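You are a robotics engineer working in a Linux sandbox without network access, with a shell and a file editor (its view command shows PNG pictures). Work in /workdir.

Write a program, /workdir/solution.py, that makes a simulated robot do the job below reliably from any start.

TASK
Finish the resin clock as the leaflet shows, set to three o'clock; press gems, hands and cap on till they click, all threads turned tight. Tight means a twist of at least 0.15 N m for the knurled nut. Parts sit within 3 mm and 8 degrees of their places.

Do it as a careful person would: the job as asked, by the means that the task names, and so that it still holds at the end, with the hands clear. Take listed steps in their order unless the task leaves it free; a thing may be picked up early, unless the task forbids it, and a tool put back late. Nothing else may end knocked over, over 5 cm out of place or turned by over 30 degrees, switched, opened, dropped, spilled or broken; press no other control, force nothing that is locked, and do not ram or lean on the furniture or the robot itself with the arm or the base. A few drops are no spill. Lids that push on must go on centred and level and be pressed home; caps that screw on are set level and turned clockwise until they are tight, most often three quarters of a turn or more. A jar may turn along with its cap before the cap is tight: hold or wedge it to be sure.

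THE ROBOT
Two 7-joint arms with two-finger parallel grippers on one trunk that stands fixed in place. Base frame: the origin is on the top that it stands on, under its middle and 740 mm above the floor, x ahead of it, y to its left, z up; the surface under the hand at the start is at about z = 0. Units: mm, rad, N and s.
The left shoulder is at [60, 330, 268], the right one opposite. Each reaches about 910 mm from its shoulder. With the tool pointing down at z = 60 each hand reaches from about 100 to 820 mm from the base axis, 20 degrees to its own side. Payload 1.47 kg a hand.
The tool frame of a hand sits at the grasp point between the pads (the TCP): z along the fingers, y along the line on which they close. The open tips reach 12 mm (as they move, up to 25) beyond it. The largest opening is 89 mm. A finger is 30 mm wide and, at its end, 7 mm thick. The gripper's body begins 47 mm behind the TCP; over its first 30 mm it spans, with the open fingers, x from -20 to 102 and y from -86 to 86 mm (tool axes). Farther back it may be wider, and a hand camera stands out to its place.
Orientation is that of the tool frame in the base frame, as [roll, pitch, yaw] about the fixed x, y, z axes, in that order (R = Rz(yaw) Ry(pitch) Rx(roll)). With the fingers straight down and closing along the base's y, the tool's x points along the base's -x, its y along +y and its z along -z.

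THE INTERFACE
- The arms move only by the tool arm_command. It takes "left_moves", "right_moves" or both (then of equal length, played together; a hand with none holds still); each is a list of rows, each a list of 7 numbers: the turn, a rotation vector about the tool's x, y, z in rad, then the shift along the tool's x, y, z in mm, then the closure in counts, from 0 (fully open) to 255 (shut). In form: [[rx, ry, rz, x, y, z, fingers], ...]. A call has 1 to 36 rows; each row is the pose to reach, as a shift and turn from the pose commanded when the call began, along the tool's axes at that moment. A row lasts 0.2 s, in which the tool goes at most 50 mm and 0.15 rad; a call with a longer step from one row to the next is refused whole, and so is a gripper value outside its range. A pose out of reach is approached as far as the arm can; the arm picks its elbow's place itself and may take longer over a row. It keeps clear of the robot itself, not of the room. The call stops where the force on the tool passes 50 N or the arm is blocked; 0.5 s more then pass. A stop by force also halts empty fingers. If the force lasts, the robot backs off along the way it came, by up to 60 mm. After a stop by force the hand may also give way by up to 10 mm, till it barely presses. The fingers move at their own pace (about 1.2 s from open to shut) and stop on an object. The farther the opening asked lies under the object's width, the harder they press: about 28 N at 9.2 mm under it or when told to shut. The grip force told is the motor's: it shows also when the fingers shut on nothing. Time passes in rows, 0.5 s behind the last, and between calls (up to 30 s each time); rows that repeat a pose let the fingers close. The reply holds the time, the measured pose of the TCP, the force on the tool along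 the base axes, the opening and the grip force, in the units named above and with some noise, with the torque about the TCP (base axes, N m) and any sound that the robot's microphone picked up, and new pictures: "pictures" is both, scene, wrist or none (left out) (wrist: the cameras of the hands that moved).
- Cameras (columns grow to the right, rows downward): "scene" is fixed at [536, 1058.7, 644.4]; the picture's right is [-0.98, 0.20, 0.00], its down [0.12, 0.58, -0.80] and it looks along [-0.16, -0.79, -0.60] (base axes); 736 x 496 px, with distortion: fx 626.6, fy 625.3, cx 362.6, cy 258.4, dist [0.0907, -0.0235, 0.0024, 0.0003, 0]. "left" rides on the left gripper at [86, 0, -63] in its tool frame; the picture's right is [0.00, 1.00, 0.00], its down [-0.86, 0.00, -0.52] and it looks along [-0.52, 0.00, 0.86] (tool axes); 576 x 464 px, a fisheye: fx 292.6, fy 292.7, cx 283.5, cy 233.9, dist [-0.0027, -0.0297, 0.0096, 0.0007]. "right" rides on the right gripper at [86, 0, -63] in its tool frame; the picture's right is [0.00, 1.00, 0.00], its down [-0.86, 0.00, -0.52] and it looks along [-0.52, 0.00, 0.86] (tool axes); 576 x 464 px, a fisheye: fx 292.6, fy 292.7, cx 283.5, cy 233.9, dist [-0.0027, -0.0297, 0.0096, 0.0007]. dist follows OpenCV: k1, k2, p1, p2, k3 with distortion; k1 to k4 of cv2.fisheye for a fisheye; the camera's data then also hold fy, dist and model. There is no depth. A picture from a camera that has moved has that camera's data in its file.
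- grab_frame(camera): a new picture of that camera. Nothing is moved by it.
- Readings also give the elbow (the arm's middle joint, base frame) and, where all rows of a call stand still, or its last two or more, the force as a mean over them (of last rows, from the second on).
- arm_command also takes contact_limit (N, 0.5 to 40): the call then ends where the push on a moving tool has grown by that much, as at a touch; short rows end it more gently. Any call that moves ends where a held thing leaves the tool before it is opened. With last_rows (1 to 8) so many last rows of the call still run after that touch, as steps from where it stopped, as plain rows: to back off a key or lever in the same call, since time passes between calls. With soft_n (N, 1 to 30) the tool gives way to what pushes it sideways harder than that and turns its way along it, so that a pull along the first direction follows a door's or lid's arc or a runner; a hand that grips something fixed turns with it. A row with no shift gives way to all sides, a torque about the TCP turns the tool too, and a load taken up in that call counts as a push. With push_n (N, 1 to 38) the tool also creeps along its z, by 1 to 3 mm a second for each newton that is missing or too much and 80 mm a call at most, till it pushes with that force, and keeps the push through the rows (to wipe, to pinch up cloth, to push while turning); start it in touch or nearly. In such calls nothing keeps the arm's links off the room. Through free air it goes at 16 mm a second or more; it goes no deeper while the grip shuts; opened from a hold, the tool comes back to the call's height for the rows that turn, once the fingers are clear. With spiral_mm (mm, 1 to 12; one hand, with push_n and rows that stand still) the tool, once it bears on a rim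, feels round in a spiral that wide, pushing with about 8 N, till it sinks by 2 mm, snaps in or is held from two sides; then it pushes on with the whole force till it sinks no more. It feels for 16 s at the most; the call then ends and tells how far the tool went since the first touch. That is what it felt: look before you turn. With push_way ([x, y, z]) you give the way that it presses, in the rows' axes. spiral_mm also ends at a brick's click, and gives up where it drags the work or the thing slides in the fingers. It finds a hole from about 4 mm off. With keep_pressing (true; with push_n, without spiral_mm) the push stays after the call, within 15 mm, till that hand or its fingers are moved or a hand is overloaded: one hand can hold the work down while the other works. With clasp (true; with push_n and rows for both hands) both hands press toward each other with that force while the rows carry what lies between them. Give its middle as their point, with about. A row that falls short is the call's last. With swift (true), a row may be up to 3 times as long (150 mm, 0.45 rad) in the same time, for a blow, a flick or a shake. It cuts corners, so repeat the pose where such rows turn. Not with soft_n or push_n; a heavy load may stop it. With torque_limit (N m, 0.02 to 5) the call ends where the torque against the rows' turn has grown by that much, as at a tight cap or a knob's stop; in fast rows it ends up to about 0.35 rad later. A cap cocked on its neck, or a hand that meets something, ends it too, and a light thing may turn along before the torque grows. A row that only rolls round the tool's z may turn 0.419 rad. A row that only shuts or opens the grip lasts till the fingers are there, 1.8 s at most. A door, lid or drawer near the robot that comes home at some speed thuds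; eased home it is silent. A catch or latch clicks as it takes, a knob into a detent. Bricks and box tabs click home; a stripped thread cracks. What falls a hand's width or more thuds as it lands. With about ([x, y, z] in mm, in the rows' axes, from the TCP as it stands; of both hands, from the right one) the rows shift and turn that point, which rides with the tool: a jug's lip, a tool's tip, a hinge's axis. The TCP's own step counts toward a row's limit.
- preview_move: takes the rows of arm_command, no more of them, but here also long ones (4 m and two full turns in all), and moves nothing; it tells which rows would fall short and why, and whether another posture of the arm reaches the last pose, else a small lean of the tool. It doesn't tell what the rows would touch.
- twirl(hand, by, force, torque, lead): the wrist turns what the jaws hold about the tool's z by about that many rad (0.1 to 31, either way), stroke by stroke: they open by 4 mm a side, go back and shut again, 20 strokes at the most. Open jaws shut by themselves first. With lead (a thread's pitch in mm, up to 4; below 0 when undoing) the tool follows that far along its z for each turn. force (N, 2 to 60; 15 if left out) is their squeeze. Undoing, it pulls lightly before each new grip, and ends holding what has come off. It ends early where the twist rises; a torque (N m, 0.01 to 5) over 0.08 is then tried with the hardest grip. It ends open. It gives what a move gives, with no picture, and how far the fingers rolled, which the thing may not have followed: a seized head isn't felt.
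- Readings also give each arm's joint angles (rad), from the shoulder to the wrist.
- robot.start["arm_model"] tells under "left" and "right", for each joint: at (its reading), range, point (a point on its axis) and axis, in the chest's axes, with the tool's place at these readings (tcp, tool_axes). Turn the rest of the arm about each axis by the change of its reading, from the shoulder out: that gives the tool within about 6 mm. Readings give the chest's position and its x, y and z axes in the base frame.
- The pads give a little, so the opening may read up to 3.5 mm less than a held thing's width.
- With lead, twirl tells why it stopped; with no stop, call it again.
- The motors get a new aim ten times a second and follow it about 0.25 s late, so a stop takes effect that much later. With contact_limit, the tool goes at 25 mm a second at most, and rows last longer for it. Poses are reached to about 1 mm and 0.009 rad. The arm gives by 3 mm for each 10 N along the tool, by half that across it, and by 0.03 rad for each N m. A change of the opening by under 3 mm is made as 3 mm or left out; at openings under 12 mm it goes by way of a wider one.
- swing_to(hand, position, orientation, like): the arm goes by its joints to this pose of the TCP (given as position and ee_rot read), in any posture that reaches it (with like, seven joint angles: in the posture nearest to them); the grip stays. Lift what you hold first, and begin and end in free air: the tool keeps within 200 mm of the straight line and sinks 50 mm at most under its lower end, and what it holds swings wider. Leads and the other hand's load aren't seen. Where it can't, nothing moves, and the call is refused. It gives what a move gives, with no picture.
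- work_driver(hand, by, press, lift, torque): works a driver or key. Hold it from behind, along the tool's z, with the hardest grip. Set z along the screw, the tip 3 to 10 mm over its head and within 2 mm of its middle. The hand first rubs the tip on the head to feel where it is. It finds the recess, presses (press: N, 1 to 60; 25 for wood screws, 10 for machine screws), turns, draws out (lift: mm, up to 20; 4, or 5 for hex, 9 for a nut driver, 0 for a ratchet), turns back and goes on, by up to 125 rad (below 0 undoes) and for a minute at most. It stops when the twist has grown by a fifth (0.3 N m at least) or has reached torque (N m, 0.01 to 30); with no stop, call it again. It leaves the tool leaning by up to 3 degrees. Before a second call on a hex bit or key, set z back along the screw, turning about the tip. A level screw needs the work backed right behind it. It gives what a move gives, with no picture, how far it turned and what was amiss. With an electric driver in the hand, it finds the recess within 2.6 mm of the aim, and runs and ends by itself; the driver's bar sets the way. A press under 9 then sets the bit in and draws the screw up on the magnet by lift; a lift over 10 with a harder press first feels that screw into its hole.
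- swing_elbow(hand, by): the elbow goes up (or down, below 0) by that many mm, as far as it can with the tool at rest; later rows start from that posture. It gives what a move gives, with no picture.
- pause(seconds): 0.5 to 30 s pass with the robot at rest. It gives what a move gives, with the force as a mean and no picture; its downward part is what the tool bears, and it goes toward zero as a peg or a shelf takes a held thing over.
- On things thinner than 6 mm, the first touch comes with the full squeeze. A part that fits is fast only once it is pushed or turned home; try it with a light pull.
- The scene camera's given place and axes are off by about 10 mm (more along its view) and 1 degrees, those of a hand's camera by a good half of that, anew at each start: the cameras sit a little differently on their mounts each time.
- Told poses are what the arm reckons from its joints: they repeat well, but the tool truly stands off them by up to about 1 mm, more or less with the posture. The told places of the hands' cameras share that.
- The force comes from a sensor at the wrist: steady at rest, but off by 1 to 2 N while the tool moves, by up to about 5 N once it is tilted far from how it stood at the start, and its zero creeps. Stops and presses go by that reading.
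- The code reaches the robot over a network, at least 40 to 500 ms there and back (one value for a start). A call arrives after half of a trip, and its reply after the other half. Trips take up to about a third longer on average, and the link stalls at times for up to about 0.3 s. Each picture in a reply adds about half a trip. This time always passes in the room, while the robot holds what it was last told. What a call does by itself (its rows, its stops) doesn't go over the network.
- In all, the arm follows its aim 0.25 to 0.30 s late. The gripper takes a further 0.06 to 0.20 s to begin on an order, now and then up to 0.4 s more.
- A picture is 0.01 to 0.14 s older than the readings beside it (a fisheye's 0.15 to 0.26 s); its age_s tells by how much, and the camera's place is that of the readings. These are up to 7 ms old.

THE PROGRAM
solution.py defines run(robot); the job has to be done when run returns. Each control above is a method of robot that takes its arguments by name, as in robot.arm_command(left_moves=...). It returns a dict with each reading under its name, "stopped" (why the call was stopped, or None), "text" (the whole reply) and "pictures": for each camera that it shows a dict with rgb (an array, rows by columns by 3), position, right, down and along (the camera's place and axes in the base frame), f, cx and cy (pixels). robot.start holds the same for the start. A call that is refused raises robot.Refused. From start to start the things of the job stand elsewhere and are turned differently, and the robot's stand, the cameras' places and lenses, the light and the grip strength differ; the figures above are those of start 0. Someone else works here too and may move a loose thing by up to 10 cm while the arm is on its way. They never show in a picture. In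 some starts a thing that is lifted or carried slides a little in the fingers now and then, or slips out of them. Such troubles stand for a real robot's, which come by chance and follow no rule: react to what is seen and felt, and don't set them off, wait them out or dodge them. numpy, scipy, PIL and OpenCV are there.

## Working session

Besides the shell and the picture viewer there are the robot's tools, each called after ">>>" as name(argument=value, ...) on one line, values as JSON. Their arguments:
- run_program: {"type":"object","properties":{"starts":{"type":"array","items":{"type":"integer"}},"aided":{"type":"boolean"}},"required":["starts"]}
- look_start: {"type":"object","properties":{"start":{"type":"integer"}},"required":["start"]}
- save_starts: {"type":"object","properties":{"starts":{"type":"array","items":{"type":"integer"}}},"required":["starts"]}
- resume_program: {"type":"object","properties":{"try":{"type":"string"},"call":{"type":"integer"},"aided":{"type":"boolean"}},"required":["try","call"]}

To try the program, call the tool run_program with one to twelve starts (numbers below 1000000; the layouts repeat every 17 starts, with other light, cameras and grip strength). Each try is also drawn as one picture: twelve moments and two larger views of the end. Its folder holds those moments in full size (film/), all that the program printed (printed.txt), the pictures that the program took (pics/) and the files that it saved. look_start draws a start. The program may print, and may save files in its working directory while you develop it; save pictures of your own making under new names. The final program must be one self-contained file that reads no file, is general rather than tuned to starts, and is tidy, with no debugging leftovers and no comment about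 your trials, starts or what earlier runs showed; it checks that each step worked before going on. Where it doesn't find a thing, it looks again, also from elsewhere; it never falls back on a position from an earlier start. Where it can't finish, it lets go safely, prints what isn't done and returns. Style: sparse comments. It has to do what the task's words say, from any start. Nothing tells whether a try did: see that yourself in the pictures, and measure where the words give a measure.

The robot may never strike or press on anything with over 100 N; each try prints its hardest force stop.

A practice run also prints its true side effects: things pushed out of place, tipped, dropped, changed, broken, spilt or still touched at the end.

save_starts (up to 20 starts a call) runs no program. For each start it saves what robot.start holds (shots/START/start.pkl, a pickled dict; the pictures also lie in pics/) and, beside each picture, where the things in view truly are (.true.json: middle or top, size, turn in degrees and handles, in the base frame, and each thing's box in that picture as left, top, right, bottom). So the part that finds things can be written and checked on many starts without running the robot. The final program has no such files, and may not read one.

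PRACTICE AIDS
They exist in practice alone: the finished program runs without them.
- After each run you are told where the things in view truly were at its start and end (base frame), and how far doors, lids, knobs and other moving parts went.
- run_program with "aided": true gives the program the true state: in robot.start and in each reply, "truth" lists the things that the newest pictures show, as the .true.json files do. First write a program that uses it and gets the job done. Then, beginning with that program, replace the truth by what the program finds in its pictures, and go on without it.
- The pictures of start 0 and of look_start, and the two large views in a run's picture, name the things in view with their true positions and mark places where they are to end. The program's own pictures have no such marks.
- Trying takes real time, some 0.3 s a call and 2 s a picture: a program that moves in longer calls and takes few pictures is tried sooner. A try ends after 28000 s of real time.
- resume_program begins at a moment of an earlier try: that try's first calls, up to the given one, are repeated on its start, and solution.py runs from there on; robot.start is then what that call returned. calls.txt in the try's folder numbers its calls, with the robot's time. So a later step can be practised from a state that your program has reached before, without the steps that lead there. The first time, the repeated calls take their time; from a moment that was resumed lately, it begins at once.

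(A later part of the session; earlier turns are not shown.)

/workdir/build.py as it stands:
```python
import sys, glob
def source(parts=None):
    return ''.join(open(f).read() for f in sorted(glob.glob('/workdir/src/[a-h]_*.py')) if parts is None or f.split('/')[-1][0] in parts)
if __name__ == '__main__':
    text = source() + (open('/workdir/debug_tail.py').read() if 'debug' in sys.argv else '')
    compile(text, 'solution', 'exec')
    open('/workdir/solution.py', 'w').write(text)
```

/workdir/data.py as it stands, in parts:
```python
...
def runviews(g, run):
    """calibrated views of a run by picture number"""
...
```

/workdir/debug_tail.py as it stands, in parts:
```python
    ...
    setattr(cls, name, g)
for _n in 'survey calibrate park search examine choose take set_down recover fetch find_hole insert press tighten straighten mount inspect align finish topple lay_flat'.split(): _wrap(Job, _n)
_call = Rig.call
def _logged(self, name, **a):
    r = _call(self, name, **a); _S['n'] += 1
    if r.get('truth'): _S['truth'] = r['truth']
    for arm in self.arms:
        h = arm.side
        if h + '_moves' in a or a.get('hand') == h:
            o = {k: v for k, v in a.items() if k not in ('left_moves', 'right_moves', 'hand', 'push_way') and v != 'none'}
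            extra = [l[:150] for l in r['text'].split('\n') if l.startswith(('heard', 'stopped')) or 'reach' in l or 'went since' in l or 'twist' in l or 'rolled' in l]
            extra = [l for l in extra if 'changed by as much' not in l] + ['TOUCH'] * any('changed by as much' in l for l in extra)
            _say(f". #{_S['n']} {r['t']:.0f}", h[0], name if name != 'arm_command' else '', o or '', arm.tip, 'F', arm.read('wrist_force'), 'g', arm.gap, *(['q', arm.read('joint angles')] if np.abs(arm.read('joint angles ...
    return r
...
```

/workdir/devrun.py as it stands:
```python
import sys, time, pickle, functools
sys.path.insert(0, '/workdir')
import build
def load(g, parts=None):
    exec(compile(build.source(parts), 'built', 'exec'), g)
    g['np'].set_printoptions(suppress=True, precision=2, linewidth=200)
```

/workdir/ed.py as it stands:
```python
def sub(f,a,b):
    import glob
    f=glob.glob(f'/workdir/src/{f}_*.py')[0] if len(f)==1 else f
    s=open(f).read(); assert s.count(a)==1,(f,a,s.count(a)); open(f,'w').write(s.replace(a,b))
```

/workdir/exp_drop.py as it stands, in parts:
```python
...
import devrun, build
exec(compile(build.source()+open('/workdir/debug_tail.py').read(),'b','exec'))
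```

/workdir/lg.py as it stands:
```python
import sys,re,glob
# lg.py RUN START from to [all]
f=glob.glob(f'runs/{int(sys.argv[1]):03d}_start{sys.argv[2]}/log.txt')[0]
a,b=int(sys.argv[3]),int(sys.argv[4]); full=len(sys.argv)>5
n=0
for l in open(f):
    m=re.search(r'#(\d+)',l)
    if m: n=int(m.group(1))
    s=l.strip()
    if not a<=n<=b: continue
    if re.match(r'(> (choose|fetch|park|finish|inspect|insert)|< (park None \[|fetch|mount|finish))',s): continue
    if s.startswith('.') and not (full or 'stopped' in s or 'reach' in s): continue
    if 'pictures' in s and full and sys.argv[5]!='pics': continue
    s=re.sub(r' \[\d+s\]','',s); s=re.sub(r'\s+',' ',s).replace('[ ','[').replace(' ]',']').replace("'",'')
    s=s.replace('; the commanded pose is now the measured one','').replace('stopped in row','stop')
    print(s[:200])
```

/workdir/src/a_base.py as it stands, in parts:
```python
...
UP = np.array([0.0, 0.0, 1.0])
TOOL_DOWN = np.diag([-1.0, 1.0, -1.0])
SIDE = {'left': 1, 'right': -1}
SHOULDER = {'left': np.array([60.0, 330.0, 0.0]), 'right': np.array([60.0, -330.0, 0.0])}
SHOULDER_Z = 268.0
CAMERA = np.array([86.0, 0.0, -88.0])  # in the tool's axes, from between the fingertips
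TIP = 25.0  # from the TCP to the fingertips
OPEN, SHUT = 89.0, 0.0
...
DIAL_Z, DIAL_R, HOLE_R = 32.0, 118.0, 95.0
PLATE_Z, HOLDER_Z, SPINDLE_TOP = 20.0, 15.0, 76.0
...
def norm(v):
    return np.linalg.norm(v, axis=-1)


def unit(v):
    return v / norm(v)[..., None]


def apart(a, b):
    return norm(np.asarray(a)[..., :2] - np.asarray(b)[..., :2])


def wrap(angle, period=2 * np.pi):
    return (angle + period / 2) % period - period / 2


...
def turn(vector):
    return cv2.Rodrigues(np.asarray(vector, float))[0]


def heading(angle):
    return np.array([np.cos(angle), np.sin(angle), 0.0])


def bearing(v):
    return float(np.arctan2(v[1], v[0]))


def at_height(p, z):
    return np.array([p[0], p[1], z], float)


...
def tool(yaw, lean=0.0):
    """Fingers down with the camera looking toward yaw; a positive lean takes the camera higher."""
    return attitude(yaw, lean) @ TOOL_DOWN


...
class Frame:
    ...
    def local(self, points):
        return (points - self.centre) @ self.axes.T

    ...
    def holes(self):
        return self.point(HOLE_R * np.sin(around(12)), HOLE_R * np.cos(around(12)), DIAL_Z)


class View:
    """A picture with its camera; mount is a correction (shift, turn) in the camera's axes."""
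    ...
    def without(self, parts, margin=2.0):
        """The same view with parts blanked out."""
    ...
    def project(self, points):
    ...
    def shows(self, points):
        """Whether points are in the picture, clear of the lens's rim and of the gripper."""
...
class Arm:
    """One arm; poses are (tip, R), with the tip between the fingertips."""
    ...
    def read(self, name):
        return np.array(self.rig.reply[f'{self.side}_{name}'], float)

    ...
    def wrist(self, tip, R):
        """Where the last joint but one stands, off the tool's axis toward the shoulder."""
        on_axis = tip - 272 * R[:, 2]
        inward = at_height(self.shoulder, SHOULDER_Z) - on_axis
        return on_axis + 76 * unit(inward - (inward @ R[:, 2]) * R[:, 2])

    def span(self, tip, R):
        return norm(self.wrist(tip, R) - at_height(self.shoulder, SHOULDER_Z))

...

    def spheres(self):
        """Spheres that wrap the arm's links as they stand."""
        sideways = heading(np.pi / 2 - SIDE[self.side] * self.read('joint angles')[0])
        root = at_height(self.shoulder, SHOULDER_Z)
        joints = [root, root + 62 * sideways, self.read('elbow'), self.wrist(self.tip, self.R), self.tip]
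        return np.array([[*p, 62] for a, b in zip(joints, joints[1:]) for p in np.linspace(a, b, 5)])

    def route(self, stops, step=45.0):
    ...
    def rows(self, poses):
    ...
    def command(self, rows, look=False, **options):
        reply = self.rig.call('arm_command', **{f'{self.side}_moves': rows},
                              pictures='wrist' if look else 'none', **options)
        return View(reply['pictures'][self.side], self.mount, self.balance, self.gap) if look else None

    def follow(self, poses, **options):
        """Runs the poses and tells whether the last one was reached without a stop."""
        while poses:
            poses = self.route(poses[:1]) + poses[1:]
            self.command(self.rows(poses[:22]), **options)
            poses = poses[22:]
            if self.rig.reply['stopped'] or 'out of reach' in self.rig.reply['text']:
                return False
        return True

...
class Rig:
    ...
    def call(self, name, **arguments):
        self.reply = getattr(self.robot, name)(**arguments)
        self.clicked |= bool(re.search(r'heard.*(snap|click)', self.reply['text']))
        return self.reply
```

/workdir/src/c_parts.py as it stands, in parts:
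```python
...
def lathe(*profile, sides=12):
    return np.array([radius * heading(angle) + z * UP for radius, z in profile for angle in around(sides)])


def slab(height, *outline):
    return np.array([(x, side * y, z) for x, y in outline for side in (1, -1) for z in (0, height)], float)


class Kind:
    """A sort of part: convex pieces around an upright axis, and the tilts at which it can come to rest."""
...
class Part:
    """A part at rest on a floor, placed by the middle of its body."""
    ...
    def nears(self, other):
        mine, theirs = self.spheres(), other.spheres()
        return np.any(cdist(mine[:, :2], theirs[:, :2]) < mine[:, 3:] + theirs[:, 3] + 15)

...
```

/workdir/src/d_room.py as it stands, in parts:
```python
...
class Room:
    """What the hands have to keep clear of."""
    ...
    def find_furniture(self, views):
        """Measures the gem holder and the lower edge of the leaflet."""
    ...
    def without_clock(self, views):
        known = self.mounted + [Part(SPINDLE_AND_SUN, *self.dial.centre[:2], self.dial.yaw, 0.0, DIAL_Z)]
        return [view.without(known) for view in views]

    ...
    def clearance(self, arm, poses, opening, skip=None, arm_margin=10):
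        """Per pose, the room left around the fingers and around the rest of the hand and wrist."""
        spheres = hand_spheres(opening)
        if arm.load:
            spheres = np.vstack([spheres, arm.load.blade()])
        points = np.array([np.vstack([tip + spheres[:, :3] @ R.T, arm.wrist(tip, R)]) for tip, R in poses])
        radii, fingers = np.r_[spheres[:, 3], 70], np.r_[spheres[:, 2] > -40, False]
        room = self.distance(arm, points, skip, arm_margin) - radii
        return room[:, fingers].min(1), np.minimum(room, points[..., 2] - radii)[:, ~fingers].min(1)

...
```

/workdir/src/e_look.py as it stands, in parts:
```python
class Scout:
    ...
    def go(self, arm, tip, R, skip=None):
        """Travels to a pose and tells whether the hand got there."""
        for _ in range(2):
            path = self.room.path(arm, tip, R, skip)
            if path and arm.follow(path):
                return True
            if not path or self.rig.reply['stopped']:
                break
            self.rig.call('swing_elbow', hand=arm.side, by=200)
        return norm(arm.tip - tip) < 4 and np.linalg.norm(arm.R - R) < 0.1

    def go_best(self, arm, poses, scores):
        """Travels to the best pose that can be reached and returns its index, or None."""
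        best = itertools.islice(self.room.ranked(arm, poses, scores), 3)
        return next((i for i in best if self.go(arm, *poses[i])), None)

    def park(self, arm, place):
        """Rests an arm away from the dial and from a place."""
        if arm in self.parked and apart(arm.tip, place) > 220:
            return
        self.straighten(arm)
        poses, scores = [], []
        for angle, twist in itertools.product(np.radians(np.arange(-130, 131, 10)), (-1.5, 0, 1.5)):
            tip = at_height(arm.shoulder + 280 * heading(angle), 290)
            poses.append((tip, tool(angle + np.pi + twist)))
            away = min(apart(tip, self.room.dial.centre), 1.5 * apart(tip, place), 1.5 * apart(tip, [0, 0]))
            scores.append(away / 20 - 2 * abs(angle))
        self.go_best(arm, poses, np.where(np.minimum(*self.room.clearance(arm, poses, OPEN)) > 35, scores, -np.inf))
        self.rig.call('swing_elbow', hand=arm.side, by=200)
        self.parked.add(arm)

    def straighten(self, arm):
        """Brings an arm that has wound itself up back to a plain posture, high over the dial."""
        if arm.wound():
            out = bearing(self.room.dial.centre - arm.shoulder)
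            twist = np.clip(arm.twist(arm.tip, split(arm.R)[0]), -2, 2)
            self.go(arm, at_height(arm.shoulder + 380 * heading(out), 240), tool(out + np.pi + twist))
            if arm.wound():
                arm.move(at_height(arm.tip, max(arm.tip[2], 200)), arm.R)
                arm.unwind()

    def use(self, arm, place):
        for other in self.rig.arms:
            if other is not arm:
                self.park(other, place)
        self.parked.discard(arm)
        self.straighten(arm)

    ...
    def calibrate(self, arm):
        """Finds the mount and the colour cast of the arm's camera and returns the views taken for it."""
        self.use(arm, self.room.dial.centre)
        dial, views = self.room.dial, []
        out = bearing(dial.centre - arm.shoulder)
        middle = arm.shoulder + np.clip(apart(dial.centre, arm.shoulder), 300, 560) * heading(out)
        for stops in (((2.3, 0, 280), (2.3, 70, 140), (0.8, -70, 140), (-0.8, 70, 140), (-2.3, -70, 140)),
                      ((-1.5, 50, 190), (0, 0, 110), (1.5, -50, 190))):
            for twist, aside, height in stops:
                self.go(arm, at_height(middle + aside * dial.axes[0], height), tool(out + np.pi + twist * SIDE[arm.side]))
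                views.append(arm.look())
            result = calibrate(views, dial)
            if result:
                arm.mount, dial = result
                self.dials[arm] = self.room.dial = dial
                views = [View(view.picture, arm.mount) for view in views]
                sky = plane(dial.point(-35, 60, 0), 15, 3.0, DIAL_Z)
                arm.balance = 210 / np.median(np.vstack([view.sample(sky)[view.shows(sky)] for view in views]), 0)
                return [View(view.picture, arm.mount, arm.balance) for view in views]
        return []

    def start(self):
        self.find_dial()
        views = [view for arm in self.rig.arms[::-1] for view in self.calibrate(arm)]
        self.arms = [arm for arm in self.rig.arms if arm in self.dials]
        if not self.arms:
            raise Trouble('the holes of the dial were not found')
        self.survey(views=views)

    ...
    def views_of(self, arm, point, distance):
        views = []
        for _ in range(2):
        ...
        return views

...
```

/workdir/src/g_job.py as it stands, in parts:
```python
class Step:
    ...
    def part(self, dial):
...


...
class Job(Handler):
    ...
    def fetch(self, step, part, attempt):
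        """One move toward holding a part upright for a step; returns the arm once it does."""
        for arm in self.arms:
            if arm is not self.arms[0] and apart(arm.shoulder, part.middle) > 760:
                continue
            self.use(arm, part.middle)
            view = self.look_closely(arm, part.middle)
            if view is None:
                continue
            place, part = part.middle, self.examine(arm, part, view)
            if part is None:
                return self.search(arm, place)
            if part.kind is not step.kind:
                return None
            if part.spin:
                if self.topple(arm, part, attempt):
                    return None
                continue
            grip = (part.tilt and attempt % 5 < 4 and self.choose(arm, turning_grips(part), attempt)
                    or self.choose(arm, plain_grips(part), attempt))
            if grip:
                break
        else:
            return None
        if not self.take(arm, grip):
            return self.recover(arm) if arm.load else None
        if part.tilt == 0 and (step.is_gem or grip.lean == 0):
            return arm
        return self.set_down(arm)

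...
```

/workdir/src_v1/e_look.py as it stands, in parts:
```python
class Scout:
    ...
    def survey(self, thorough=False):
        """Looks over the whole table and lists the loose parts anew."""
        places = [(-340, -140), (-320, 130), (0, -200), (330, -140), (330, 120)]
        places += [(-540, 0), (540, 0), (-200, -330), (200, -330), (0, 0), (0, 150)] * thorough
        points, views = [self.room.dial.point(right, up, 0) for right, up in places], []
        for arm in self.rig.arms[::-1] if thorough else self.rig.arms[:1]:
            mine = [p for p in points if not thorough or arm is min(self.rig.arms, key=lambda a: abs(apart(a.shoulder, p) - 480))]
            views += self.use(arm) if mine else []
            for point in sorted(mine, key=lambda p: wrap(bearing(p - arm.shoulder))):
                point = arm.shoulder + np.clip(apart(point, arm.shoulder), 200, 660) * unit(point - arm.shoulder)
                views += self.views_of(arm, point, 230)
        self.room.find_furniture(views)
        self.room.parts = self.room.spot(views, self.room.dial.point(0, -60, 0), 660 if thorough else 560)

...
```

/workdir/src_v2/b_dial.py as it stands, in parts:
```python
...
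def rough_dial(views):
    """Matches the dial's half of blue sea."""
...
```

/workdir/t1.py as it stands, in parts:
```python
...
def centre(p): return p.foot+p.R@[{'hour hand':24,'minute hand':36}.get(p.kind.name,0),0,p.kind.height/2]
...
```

View /workdir/v/a.png

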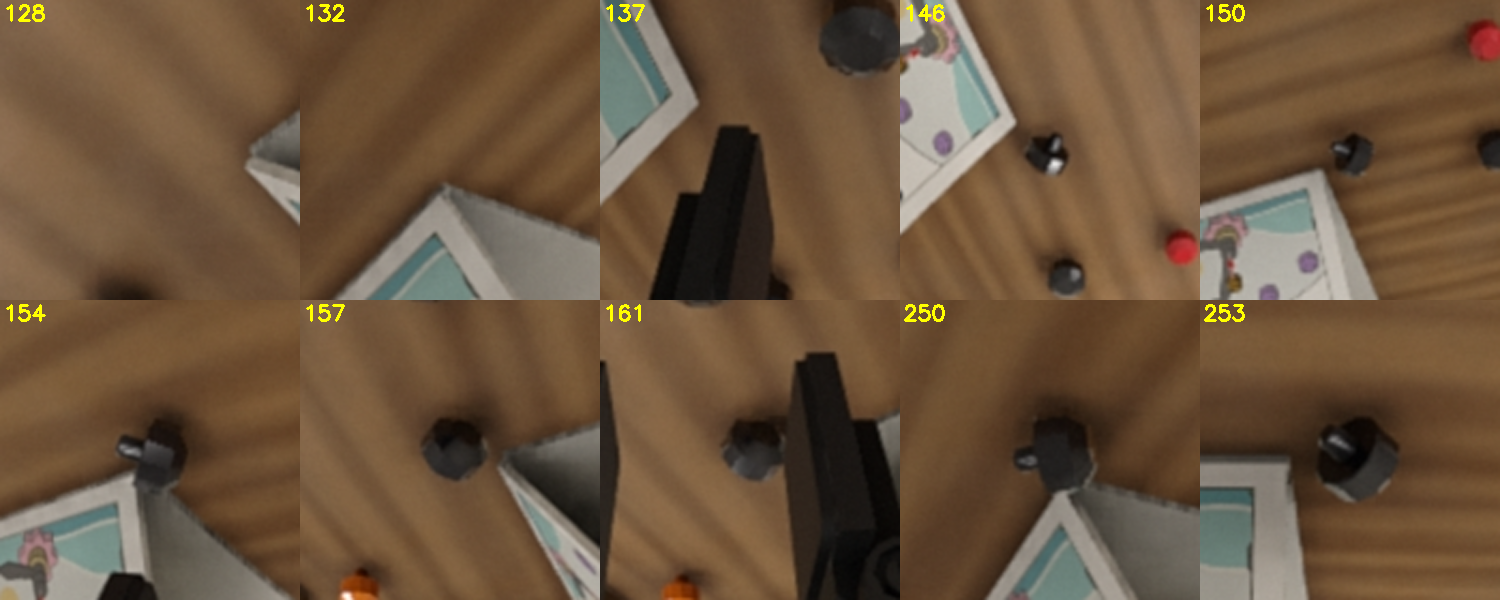

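```bash
cd /workdir && grep -n -E "^ *(> (recover|survey)|< take False|< examine None)" runs/029_start14/log.txt | cut -c1-90; python3 lg.py 29 14 735 770 all 2>/dev/null | grep -v -E "straighten" | cut -c1-180 | head -40
```

```text
46:> survey #29 
414:  > recover #218 r
518:  > recover #269 r
597:> survey #313 False
639:> survey #337 True
1011:  > recover #537 r
1057:  < take False [1768s]
1098:  < take False [1827s]
1135:  < take False [1888s]
1429:  > recover #766 r
1438:> survey #770 False
1472:> survey #795 True
. #735 1774 r [441. -444.6 56.8] F [0.6 -0.6 0.3] g 88.3
< examine <rosette [447.3 -459.5 4.] yaw 20 tilt 0 fl 0 m 0.94 s 1803 mg inf>
truth [(pink rosette, [447.0, -459.0, 4.0], -25.0, 0)]
< choose <grip rosette yaw 43 lean 0.00 swing 0.00 depth 2.5 tip [447.3 -459.5 1.5] open 55>
> take #736 r <grip rosette yaw 43 lean 0.00 swing 0.00 depth 2.5 tip [447.3 -459.5 1.5] open 55>
. #737 1781 r [444.8 -453.3 109.7] F [1. -0.9 -0.3] g 54.4
. #738 1786 r [447. -458.5 55.9] F [0.9 -1.3 -0.3] g 54.4
. #740 1789 r {contact_limit: 8} [447.5 -459.7 17.3] F [0.6 -0.8 -0.2] g 54.4
. #741 1792 r {contact_limit: 5} [447.4 -458.6 2.2] F [0.6 -0.7 -0.1] g 54.4
. #742 1794 r [447.4 -458.6 2.2] F [0.7 -0.7 0.2] g 41.5
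. #743 1796 r [447.3 -458.7 26.8] F [0.6 -1.1 -0.3] g 41.5
< take True
> mount #743 r rosette
. #744 1801 r [367.7 -287.8 111.2] F [0.7 -1.6 0.] g 41.5
. #745 1803 r [359.8 -270.4 90.1] F [0.8 -1. 0.2] g 41.5
. #746 1804 r [360. -270.4 81.5] F [0.6 -1. -1.] g 41.5
! held [(pink rosette, array([0.7, 0.1, 0.5]), 135.0, 1)]
. #748 1810 r {contact_limit: 4.0} [359.7 -270.5 49.8] F [1. -1.1 0.1] g 41.5 q [0.8 -0.3 -0.7 2.8 -0.4 0.6 0.1]
. #749 1813 r {contact_limit: 4.0} [360.3 -270.8 34.6] F [0.6 -1.1 -0.1] g 41.5 q [0.9 -0.3 -0.7 2.8 -0.3 0.5 0.] TOUCH
< insert True
. #750 1814 r [360.1 -270.8 34.5] F [0.4 -1.1 -0.2] g 54.8 q [0.9 -0.3 -0.7 2.8 -0.3 0.5 0.]
. #751 1816 r [360.2 -270.4 64.3] F [0.6 -0.7 0.2] g 54.8
. #752 1818 r [359.9 -270. 106.5] F [0.6 -1. -0.3] g 54.8
< inspect <rosette [360.3 -270.2 36.] yaw 360 tilt 0 fl 32 m 0.86 s 1211 mg 0>
truth [(pink rosette, [361.0, -270.0, 36.0], 135.0, 0)]
. #754 1821 r [277.1 -471.5 57.4] F [0.8 -1.3 0.] g 88.8 q [0.5 -0.4 -1. 2.7 -0.7 1. -0.3]
> examine #755 r <nut [261.4 -477.4 4.5] yaw 0 tilt 0 fl 0 m 0.75 s 423 mg 787>
. #756 1826 r [272.6 -488.9 57.3] F [0.8 -1. -0.1] g 88.8 q [0.4 -0.3 -1.1 2.6 -0.3 1. 0.4]
< examine <nut [260.9 -477.7 4.5] yaw 0 tilt 0 fl 0 m 0.71 s 573 mg 725>
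truth [(knurled nut, [261.0, -478.0, 5.0], -56.0, 0)]
< choose <grip nut yaw 15 lean 0.00 swing 0.00 depth 1.2 tip [260.9 -477.7 3.3] open 36>
> take #757 r <grip nut yaw 15 lean 0.00 swing 0.00 depth 1.2 tip [260.9 -477.7 3.3] open 36>
. #758 1833 r [261.1 -477.3 84.1] F [1. -1.2 -0.4] g 35.5
. #759 1834 r [261.7 -477.9 58.] F [0.6 -0.9 -0.3] g 35.5
. #761 1838 r {contact_limit: 8} [261.3 -477.9 18.7] F [0.7 -1.1 0.2] g 35.5
. #762 1841 r {contact_limit: 5} [261.3 -478. 3.7] F [0.7 -0.8 -0.1] g 35.5
. #763 1842 r [261.4 -478. 3.8] F [0.7 -1. -0.1] g 22.3
. #764 1843 r [261.9 -477.2 28.4] F [0.7 -1.5 -0.9] g 22.3
< take True
> mount #764 r nut
```

```bash
cd /workdir && python3 lg.py 29 14 764 768 all 2>/dev/null | cut -c1-200; python3 lg.py 29 14 536 600 2>/dev/null | grep -v -E "straighten" | cut -c1-170 | head -40;  python3 lg.py 29 14 550 556 all | cut -c1-150; python3 lg.py 29 14 216 312 2>/dev/null | grep -v -E "straighten|^> exam|< (sear|recov|take T|set_d)" | cut -c1-150 | head -50
```

```text
. #764 1843 r [261.9 -477.2 28.4] F [0.7 -1.5 -0.9] g 22.3
< take True
> mount #764 r nut
. #765 1849 r [340.6 -312.1 109.3] F [0.6 -1.1 -0.5] g 22.1
. #766 1851 r [359.9 -270. 91.5] F [0.7 -1. -0.1] g 0.0 stop 6 (right hand): the held thing left the tool
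< insert False
> recover #766 r
> search #766 r [359.9 -270. 91.5]
. #767 1853 r [359.4 -270.3 210.5] F [0.7 -0.9 -0.4] g 88.3
< insert False
> recover #537 r
> search #537 r [445.3 -216.1 45.2]
< search None
< recover None
> examine #544 r <purple gem [441.3 -220.8 44.5] yaw 0 tilt 0 fl 32 m 0.68 s 203 mg inf>
< examine <purple gem [442.3 -221.7 40.5] yaw 0 tilt 180 fl 32 m 0.76 s 316 mg 46>
truth [(purple gem, [442.0, -221.0, 36.0], 163.0, 0)]
< choose <grip purple gem yaw 225 lean -0.52 swing 1.57 depth -0.8 tip [443.2 -220.8 40.7] open 30>
> take #552 r <grip purple gem yaw 225 lean -0.52 swing 1.57 depth -0.8 tip [443.2 -220.8 40.7] open 30>
> search #560 r [442.3 -221.7 40.5]
< search None
< take False
> examine #567 r <purple gem [442.3 -221.7 44.5] yaw 0 tilt 0 fl 32 m 0.80 s 286 mg inf>
< examine <purple gem [442.7 -221.3 40.5] yaw 0 tilt 180 fl 32 m 0.78 s 338 mg 24>
truth [(purple gem, [442.0, -221.0, 36.0], 163.0, 0)]
< choose <grip purple gem yaw 225 lean -0.52 swing 1.57 depth -0.8 tip [443.6 -220.4 40.7] open 30>
> take #575 r <grip purple gem yaw 225 lean -0.52 swing 1.57 depth -0.8 tip [443.6 -220.4 40.7] open 30>
> search #586 r [442.7 -221.3 40.5]
< search None
< take False
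> examine #593 r <purple gem [442.4 -222. 44.5] yaw 0 tilt 0 fl 32 m 0.79 s 279 mg inf>
. #551 1365 r [430.8 -228.4 97.1] F [0.6 -0.7 -0.7] g 88.3
< examine <purple gem [442.3 -221.7 40.5] yaw 0 tilt 180 fl 32 m 0.76 s 316 mg 46>
truth [(purple gem, [442.0, -221.0, 36.0], 163.0, 0)]
< choose <grip purple gem yaw 225 lean -0.52 swing 1.57 depth -0.8 tip [443.2 -220.8 40.7] open 30>
> take #552 r <grip purple gem yaw 225 lean -0.52 swing 1.57 depth -0.8 tip [443.2 -220.8 40.7] open 30>
. #553 1372 r [365.2 -232.2 108.9] F [0.6 -0.4 -0.6] g 30.0
. #554 1376 r [462.7 -201.4 88.9] F [0.8 -0.3 -0.5] g 30.0
. #556 1379 r {contact_limit: 8} [450.2 -213.6 54.8] F [1.1 -0.2 -0.4] g 30.0
> mount #217 r red gem at 2
> find_hole #217 r 2
. #218 528 r [248.9 -139.9 110.3] F [1. 0.8 -0.9] g 0.0 heard: thud stop 6 (right hand): the held thing left the tool
< find_hole [407.5 -352.5 32.]
> recover #218 r
> search #218 r [248.9 -139.9 110.3]
< examine <red gem [226.4 -133.7 9.] yaw 230 tilt 90 fl 0 m 0.78 s 358 mg 93>
truth [(red gem, [228.0, -132.0, 9.0], -38.0, 90)]
< choose None
< choose <grip red gem yaw 110 lean 0.00 swing 0.00 depth 2.0 tip [223.6 -126.1 7.] open 30>
> take #227 r <grip red gem yaw 110 lean 0.00 swing 0.00 depth 2.0 tip [223.6 -126.1 7.] open 30>
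> set_down #233 r
< examine <red gem [214.9 -797.6 9.] yaw 125 tilt 90 fl 0 m 0.82 s 427 mg 60>
truth [(red gem, [216.0, -800.0, 9.0], -146.0, 90)]
< choose <grip red gem yaw 125 lean 0.93 swing -1.57 depth -0.3 tip [216.5 -799.8 13.2] open 30>
> take #243 r <grip red gem yaw 125 lean 0.93 swing -1.57 depth -0.3 tip [216.5 -799.8 13.2] open 30>
> set_down #250 r
< examine <red gem [219.5 -794.5 12.5] yaw 0 tilt 0 fl 0 m 0.91 s 515 mg 232>
truth [(red gem, [220.0, -795.0, 11.0], -178.0, 0)]
< choose <grip red gem yaw 45 lean 0.00 swing 0.00 depth 2.0 tip [219.5 -794.5 10.5] open 30>
> take #262 r <grip red gem yaw 45 lean 0.00 swing 0.00 depth 2.0 tip [219.5 -794.5 10.5] open 30>
> mount #268 r red gem at 2
> find_hole #268 r 2
. #269 659 r [332. -481.3 109.6] F [0.7 0.2 -0.1] g 0.0 q [1.7 0.7 -2.2 2.7 0.7 1. -0.3] heard: thud stop 16 (right hand): the held thing left the too
< find_hole [407.5 -352.5 32.]
> recover #269 r
> search #269 r [332. -481.3 109.6]
< examine <red gem [351.6 -481.8 9.] yaw 232 tilt 90 fl 0 m 0.90 s 469 mg 92>
truth [(red gem, [353.0, -480.0, 9.0], -37.0, 90)]
< choose <grip red gem yaw 52 lean 0.00 swing 0.00 depth 2.0 tip [351.6 -481.8 7.] open 30>
> take #281 r <grip red gem yaw 52 lean 0.00 swing 0.00 depth 2.0 tip [351.6 -481.8 7.] open 30>
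> set_down #289 r
< examine <red gem [220. -794.4 9.] yaw 88 tilt 90 fl 0 m 0.91 s 471 mg 109>
truth [(red gem, [220.0, -797.0, 9.0], -180.0, 90)]
< choose <grip red gem yaw 88 lean 0.93 swing -1.57 depth -0.3 tip [219.9 -797.1 13.2] open 30>
> take #300 r <grip red gem yaw 88 lean 0.93 swing -1.57 depth -0.3 tip [219.9 -797.1 13.2] open 30>
> set_down #308 r
```

```bash
cd /workdir && python3 - <<'E'
from ed import sub
sub('a','''    def span(self, tip, R):''','''    def elbow(self, tip, R):
        """Where the elbow stands for a pose when it is as high as it can be."""
        root = at_height(self.shoulder, SHOULDER_Z)
        reach = self.wrist(tip, R) - root
        span = norm(reach)
        rise = np.arcsin(reach[2] / span) + np.arccos(np.clip((UPPER_ARM ** 2 + span ** 2 - FOREARM ** 2) / (2 * UPPER_ARM * span), -1, 1))
        return root + UPPER_ARM * (np.cos(rise) * heading(bearing(reach)) + np.sin(rise) * UP)

    def span(self, tip, R):''')
sub('a','''SHOULDER_Z = 268.0
''','''SHOULDER_Z, UPPER_ARM, FOREARM = 268.0, 298.0, 360.0
''')
sub('a','''    def spheres(self):
        """Spheres that wrap the arm's links as they stand."""
        sideways = heading(np.pi / 2 - SIDE[self.side] * self.read('joint angles')[0])
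        root = at_height(self.shoulder, SHOULDER_Z)
        joints = [root, root + 62 * sideways, self.read('elbow'), self.wrist(self.tip, self.R), self.tip]
        return np.array([[*p, 62] for a, b in zip(joints, joints[1:]) for p in np.linspace(a, b, 5)])
''','''    def spheres(self, pose=None):
        """Spheres that wrap the arm's links as they stand, or as they would for a pose."""
        tip, R = pose or (self.tip, self.R)
        out = bearing(tip - self.shoulder) if pose else -SIDE[self.side] * self.read('joint angles')[0]
        root = at_height(self.shoulder, SHOULDER_Z)
        joints = [root, root + 62 * heading(out + np.pi / 2), self.elbow(tip, R) if pose else self.read('elbow'), self.wrist(tip, R), tip]
        return np.array([[*p, 62] for a, b in zip(joints, joints[1:]) for p in np.linspace(a, b, 5)])

    def raise_elbow(self, slack=0.0):
        if norm(self.read('elbow') - self.elbow(self.tip, self.R)) > slack:
            self.rig.call('swing_elbow', hand=self.side, by=200)
''')
sub('a','''            self.command(self.rows(poses[:22]), **options)
            poses = poses[22:]
            if self.rig.reply['stopped'] or 'out of reach' in self.rig.reply['text']:
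                return False
''','''            count = 22 if options else 12
            self.command(self.rows(poses[:count]), **options)
            poses = poses[count:]
            if self.rig.reply['stopped'] or 'out of reach' in self.rig.reply['text']:
                return False
            if poses and not options:
                self.raise_elbow(100)
''')
sub('d','''arm.wrist(tip, R)]) for tip, R in poses])
        radii, fingers = np.r_[spheres[:, 3], 70], np.r_[spheres[:, 2] > -40, False]''','''arm.wrist(tip, R), arm.elbow(tip, R)]) for tip, R in poses])
        radii, fingers = np.r_[spheres[:, 3], 70, 70], np.r_[spheres[:, 2] > -40, False, False]''')
sub('d','around the rest of the hand and wrist.','around the rest of the hand, the wrist and the elbow.')
sub('e','''            self.rig.call('swing_elbow', hand=arm.side, by=200)
        return norm''','''            arm.raise_elbow()
        return norm''')
s=open('src/e_look.py').read()
a=s.index('    def park('); b=s.index('    def straighten')
s=s[:a]+'''    def park(self, arm, lanes):
        """Rests an arm where it is least in the way of the points that the other arm needs."""
        def crowding(pose):
            return np.sum(np.maximum(330 - cdist(arm.spheres(pose)[:, :3], lanes).min(1), 0) ** 2) / 5000

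        poses, scores = [], []
        for angle, reach, twist in itertools.product(np.radians(np.arange(-140, 141, 10)), (280, 400), (-1.5, 0, 1.5)):
            poses.append((at_height(arm.shoulder + reach * heading(angle), 290), tool(angle + np.pi + twist)))
            scores.append(-crowding(poses[-1]) - 2 * abs(angle) - abs(twist))
        scores = np.where(np.minimum(*self.room.clearance(arm, poses, OPEN)) > 35, scores, -np.inf)
        if arm not in self.parked or -crowding(None) < scores.max() - 6:
            self.straighten(arm)
            self.go_best(arm, poses, scores - scores.max())
            arm.raise_elbow(30)
            self.parked.add(arm)

'''+s[b:]
open('src/e_look.py','w').write(s)
sub('e','''    def use(self, arm, place):
        for other in self.rig.arms:
            if other is not arm:
                self.park(other, place)''','''    def use(self, arm, *places):
        """Readies an arm for work at some places and takes the other one out of its way."""
        lanes = np.vstack([arm.spheres((at_height(place, 60), TOOL_DOWN))[:, :3] for place in (*places, self.room.dial.centre)])
        for other in self.rig.arms:
            if other is not arm:
                self.park(other, lanes)''')
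sub('e','''        self.use(arm, self.room.dial.centre)
        dial, views''','''        self.use(arm)
        dial, views''')
sub('e','''            self.use(arm, self.room.dial.centre)
            mine = [p for p in points if arm is min(arms, key=lambda a: abs(apart(a.shoulder, p) - 480))]
            for point in sorted(mine, key=lambda p: wrap(bearing(p - arm.shoulder))):
                point = arm.shoulder + np.clip(apart(point, arm.shoulder), 200, 660) * unit(point - arm.shoulder)
                views += self.views_of(arm, point, 230)
''','''            mine = [arm.shoulder + np.clip(apart(p, arm.shoulder), 260, 660) * unit(p - arm.shoulder) for p in points
                    if arm is min(arms, key=lambda a: abs(apart(a.shoulder, p) - 480))]
            for point in sorted(mine, key=lambda p: bearing(p - arm.shoulder)):
                self.use(arm, *mine)
                views += self.views_of(arm, point, 230)
''')
sub('g','''            self.use(arm, part.middle)''','''            self.use(arm, part.middle, step.part(self.room.dial).middle)''')
sub('debug_tail.py',"""if np.abs(arm.read('joint angles')[[2,4]]).max()>.7 else []),""","""if np.abs(arm.read('joint angles')[[2,4]]).max()>.7 else []), *(lambda e: [f'e{e:.0f}'] * int(e > 60))(norm(arm.read('elbow') - arm.elbow(arm.tip, arm.R))),""")
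sub('debug_tail.py',"'survey calibrate park search","'survey calibrate search")
sub('debug_tail.py',"tighten straighten mount","tighten mount")
E
cat > t6.py <<'E'
import pickle
from devrun import load
load(globals())
class Rb: pass
for s in (0,1,2,3,4,9,15):
    st=pickle.load(open(f'shots/{s}/start.pkl','rb')); rb=Rb(); rb.start=st
    rig=Rig(rb); job=Job(rig); d=rough_dial([View(p) for p in st['pictures'].values()]); job.room=Room(rig.arms,d)
    rig.arms.sort(key=lambda arm: apart(arm.shoulder, d.centre))
    job.straighten=lambda a:None; Arm.raise_elbow=lambda *a:None
    for arm in rig.arms:
        other=[a for a in rig.arms if a is not arm][0]
        for places in ([],[d.point(-300,-150,0),d.holes()[5]],[d.point(300,-100,0)]):
            def gb(a,poses,scores):
                i=np.argmax(scores); p=poses[i]; v=p[0]-a.shoulder
                lanes=np.vstack([arm.spheres((at_height(place, 60), TOOL_DOWN))[:, :3] for place in (*places, d.centre)])
                print(s,'work',arm.side[0],'park',round(np.degrees(bearing(v))),round(apart(v,[0,0])),'local',d.local(p[0])[:2].round(),'gap',cdist(a.spheres(p)[:,:3],lanes).min().round(),end=' | ')
            job.go_best=gb; job.parked=set(); job.use(arm,*places)
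        print()
E
python3 t6.py
```

```text
0 work l park 10 280 local [386. 281.] gap 494.0 | 0 work l park 10 280 local [386. 281.] gap 494.0 | 0 work l park 10 280 local [386. 281.] gap 368.0 | 
0 work r park 20 400 local [-214. -177.] gap 326.0 | 0 work r park 60 400 local [-238. -450.] gap 287.0 | 0 work r park 20 400 local [-214. -177.] gap 326.0 | 
1 work r park 0 280 local [-552.    2.] gap 580.0 | 1 work r park 0 280 local [-552.    2.] gap 300.0 | 1 work r park 0 280 local [-552.    2.] gap 501.0 | 
1 work l park 130 280 local [ -68. -418.] gap 264.0 | 1 work l park 130 400 local [-153. -502.] gap 181.0 | 1 work l park 130 400 local [-153. -502.] gap 98.0 | 
2 work r park 0 280 local [-585.  -20.] gap 600.0 | 2 work r park 0 280 local [-585.  -20.] gap 355.0 | 2 work r park 0 280 local [-585.  -20.] gap 600.0 | 
2 work l park 130 280 local [-139. -480.] gap 301.0 | 2 work l park 130 400 local [-231. -557.] gap 215.0 | 2 work l park 130 400 local [-231. -557.] gap 164.0 | 
3 work r park 0 280 local [-495.  -20.] gap 522.0 | 3 work r park 0 400 local [-495.  100.] gap 279.0 | 3 work r park 0 280 local [-495.  -20.] gap 522.0 | 
3 work l park -10 400 local [234.  94.] gap 301.0 | 3 work l park 130 280 local [ -49. -480.] gap 260.0 | 3 work l park 130 400 local [-141. -557.] gap 170.0 | 
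4 work r park -10 280 local [-340.  277.] gap 464.0 | 4 work r park -10 280 local [-340.  277.] gap 422.0 | 4 work r park -10 280 local [-340.  277.] gap 464.0 | 
4 work l park -10 400 local [ 225. -121.] gap 307.0 | 4 work l park 140 400 local [-501. -385.] gap 301.0 | 4 work l park -50 400 local [ 296. -385.] gap 282.0 | 
9 work r park -40 400 local [-213.  208.] gap 321.0 | 9 work r park -40 400 local [-213.  208.] gap 321.0 | 9 work r park -40 400 local [-213.  208.] gap 321.0 | 
9 work l park -20 400 local [ 218. -124.] gap 278.0 | 9 work l park 140 400 local [-543. -328.] gap 259.0 | 9 work l park 130 280 local [-424. -269.] gap 316.0 | 
15 work l park 10 280 local [303. 255.] gap 431.0 | 15 work l park 10 280 local [303. 255.] gap 431.0 | 15 work l park 10 280 local [303. 255.] gap 267.0 | 
15 work r park 0 400 local [-245.  -42.] gap 302.0 | 15 work r park 60 400 local [-382. -418.] gap 285.0 | 15 work r park 0 400 local [-245.  -42.] gap 302.0 | 
```

```bash
cd /workdir && python3 - <<'E'
from ed import sub
sub('d','860 - np.abs(q[..., 0])','920 - np.abs(q[..., 0] + 40)')
sub('e','np.radians(np.arange(-140, 141, 10))','SIDE[arm.side] * np.radians(np.arange(-60, 141, 10))')
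E
python3 t6.py | sed 's/work //g; s/park //g; s/local//g' | tr -s ' '
```

```text
0 l 10 280 [386. 281.] gap 494.0 | 0 l 10 280 [386. 281.] gap 494.0 | 0 l 10 280 [386. 281.] gap 368.0 | 
0 r 20 400 [-214. -177.] gap 326.0 | 0 r 60 400 [-238. -450.] gap 287.0 | 0 r 20 400 [-214. -177.] gap 326.0 | 
1 r 0 280 [-552. 2.] gap 580.0 | 1 r 0 280 [-552. 2.] gap 300.0 | 1 r 0 280 [-552. 2.] gap 501.0 | 
1 l -140 400 [ 412. -502.] gap 264.0 | 1 l -140 400 [ 412. -502.] gap 181.0 | 1 l 0 400 [ 95. 179.] gap 97.0 | 
2 r 0 280 [-585. -20.] gap 600.0 | 2 r 0 280 [-585. -20.] gap 355.0 | 2 r 0 280 [-585. -20.] gap 600.0 | 
2 l -20 400 [212. 76.] gap 262.0 | 2 l -140 400 [ 332. -606.] gap 203.0 | 2 l -140 400 [ 332. -606.] gap 119.0 | 
3 r 0 280 [-495. -20.] gap 522.0 | 3 r 0 400 [-495. 100.] gap 279.0 | 3 r 0 280 [-495. -20.] gap 522.0 | 
3 l -10 400 [234. 94.] gap 301.0 | 3 l -140 400 [ 422. -606.] gap 260.0 | 3 l 10 400 [96. 94.] gap 169.0 | 
4 r -10 280 [-340. 277.] gap 464.0 | 4 r -10 280 [-340. 277.] gap 422.0 | 4 r -10 280 [-340. 277.] gap 464.0 | 
4 l -10 400 [ 225. -121.] gap 307.0 | 4 l -20 400 [ 260. -181.] gap 260.0 | 4 l -50 400 [ 296. -385.] gap 282.0 | 
9 r -30 280 [-341. 246.] gap 434.0 | 9 r -30 280 [-341. 246.] gap 434.0 | 9 r -30 280 [-341. 246.] gap 434.0 | 
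9 l -20 400 [ 218. -124.] gap 278.0 | 9 l -140 400 [-180. -692.] gap 246.0 | 9 l -140 400 [-180. -692.] gap 299.0 | 
15 l 10 280 [303. 255.] gap 431.0 | 15 l 10 280 [303. 255.] gap 431.0 | 15 l 10 280 [303. 255.] gap 267.0 | 
15 r 0 400 [-245. -42.] gap 302.0 | 15 r 60 400 [-382. -418.] gap 285.0 | 15 r 0 400 [-245. -42.] gap 302.0 | 
```

```bash
cd /workdir && python3 - <<'E'
from ed import sub
sub('a','''    def without(self, parts, margin=2.0):
        """The same view with parts blanked out."""
        view = copy.copy(self)
        view.blank = self.blank.copy()
        for part in parts:
            for hull in part.kind.hulls:
                corners = cv2.convexHull(np.int32(self.project(part.foot + hull.points @ part.R.T).round()))
                cv2.fillConvexPoly(view.blank, corners, 1)
                cv2.polylines(view.blank, [corners], True, 1, int(1 + 2 * margin * self.focal[0] / norm(part.foot - self.p)))
        return view
''','''    def without(self, pieces, margin):
        """The same view with small convex pieces blanked out."""
        view = copy.copy(self)
        view.blank = self.blank.copy()
        for piece in pieces:
            if np.any((piece - self.p) @ self.R[:, 2] > 0):
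                corners = cv2.convexHull(np.int32(self.project(piece).round()))
                cv2.fillConvexPoly(view.blank, corners, 1)
                cv2.polylines(view.blank, [corners], True, 1, int(1 + 2 * margin * self.focal[0] / norm(piece.mean(0) - self.p)))
        return view
''')
sub('c','''SPINDLE_AND_SUN = Kind('dial', 'brass', [lathe((5, 0), (4, 19), (2, 44)), lathe((15, 0), (15, 1)) + [47, -35, 0]], 10, 0, 0)
''','''
SPINDLE_AND_SUN = [lathe((5, DIAL_Z), (4, 51), (2, SPINDLE_TOP)), lathe((15, 0), (15, 1)) + [35, 47, DIAL_Z]]
LEAFLET = [(slab(2, (-35, 30), (35, 30)) + [right, up, 0]) @ turn([-slope, 0, 0])
           for slope, rows in ((0, 3), (np.pi / 3, 5)) for up in 30 + 60 * np.arange(rows) for right in range(-175, 176, 70)]
CAMERA_STAND = [lathe((46, 0), (46, 70)), slab(38, (-95, 24), (0, 24)) + 70 * UP, slab(38, (0, 24), (68, 24)) + 70 * UP,
                *(lathe((18, z), (18, z + 60)) + [-5, -3, 0] for z in range(100, 400, 60))]
''')
sub('c','''    def spheres(self):
        return np.c_[self.foot''','''    def pieces(self):
        return [self.foot + hull.points @ self.R.T for hull in self.kind.hulls]

    def spheres(self):
        return np.c_[self.foot''')
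sub('c','''def alike(colour):''','''def pieces_of(parts):
    return [piece for part in parts for piece in part.pieces()]


def alike(colour):''')
sub('d','view.without(parts, 1.0)','view.without(pieces_of(parts), 1.0)')
sub('d','views = self.without_clock(views)','views = self.without_known(views)')
sub('d','''    def without_clock(self, views):
        known = self.mounted + [Part(SPINDLE_AND_SUN, *self.dial.centre[:2], self.dial.yaw, 0.0, DIAL_Z)]
        return [view.without(known) for view in views]
''','''    def without_known(self, views):
        """The views with the fixed things blanked out that could be taken for loose parts."""
        known = CAMERA_STAND + pieces_of(self.mounted) + [self.dial.point(*piece.T) for piece in SPINDLE_AND_SUN]
        if self.leaflet:
            known += [self.leaflet.point(*piece.T) for piece in LEAFLET]
        return [view.without(known, 2.0) for view in views]
''')
sub('d','''        others = [other for other in self.parts if other is not part and other.nears(part)]
        return [view.without(others, 0.5) for view in self.without_clock(views)]''','''        others = pieces_of(other for other in self.parts if other is not part and other.nears(part))
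        return [view.without(others, 0.5) for view in self.without_known(views)]''')
E
cat > t7.py <<'E'
from devrun import load
load(globals())
import data,sys
ims=[]
for run,pics in (('runs/029_start15',(250,253,157)),('runs/029_start1',None),('runs/029_start13',None),('runs/029_start10',None)):
    dial,V,ns=data.runviews(globals(),run); room=Room([],dial); room.find_furniture([V(n) for n in ns if n<95])
    if pics is None:
        c=[n for n in ns if V(n).shows(np.array([0,0,60.]))]; c.sort(key=lambda n:norm(V(n).p-[0,0,60]))
        e=room.leaflet.point(-210,60,0); d=[n for n in ns if V(n).shows(e)]; d.sort(key=lambda n:norm(V(n).p-e)); pics=(c[0],c[len(c)//2],d[0])
    for v in room.without_known([V(n) for n in pics]):
        im=v.rgb[...,::-1].copy(); cs,_=cv2.findContours(v.blank,cv2.RETR_LIST,cv2.CHAIN_APPROX_NONE); cv2.drawContours(im,cs,-1,(0,255,0),1)
        ims.append(cv2.resize(im,(403,325),interpolation=cv2.INTER_AREA))
cv2.imwrite('v/a.png',np.vstack([np.hstack(ims[i::3]) for i in range(3)]))
E
python3 t7.py
```

```text
(no output)
```

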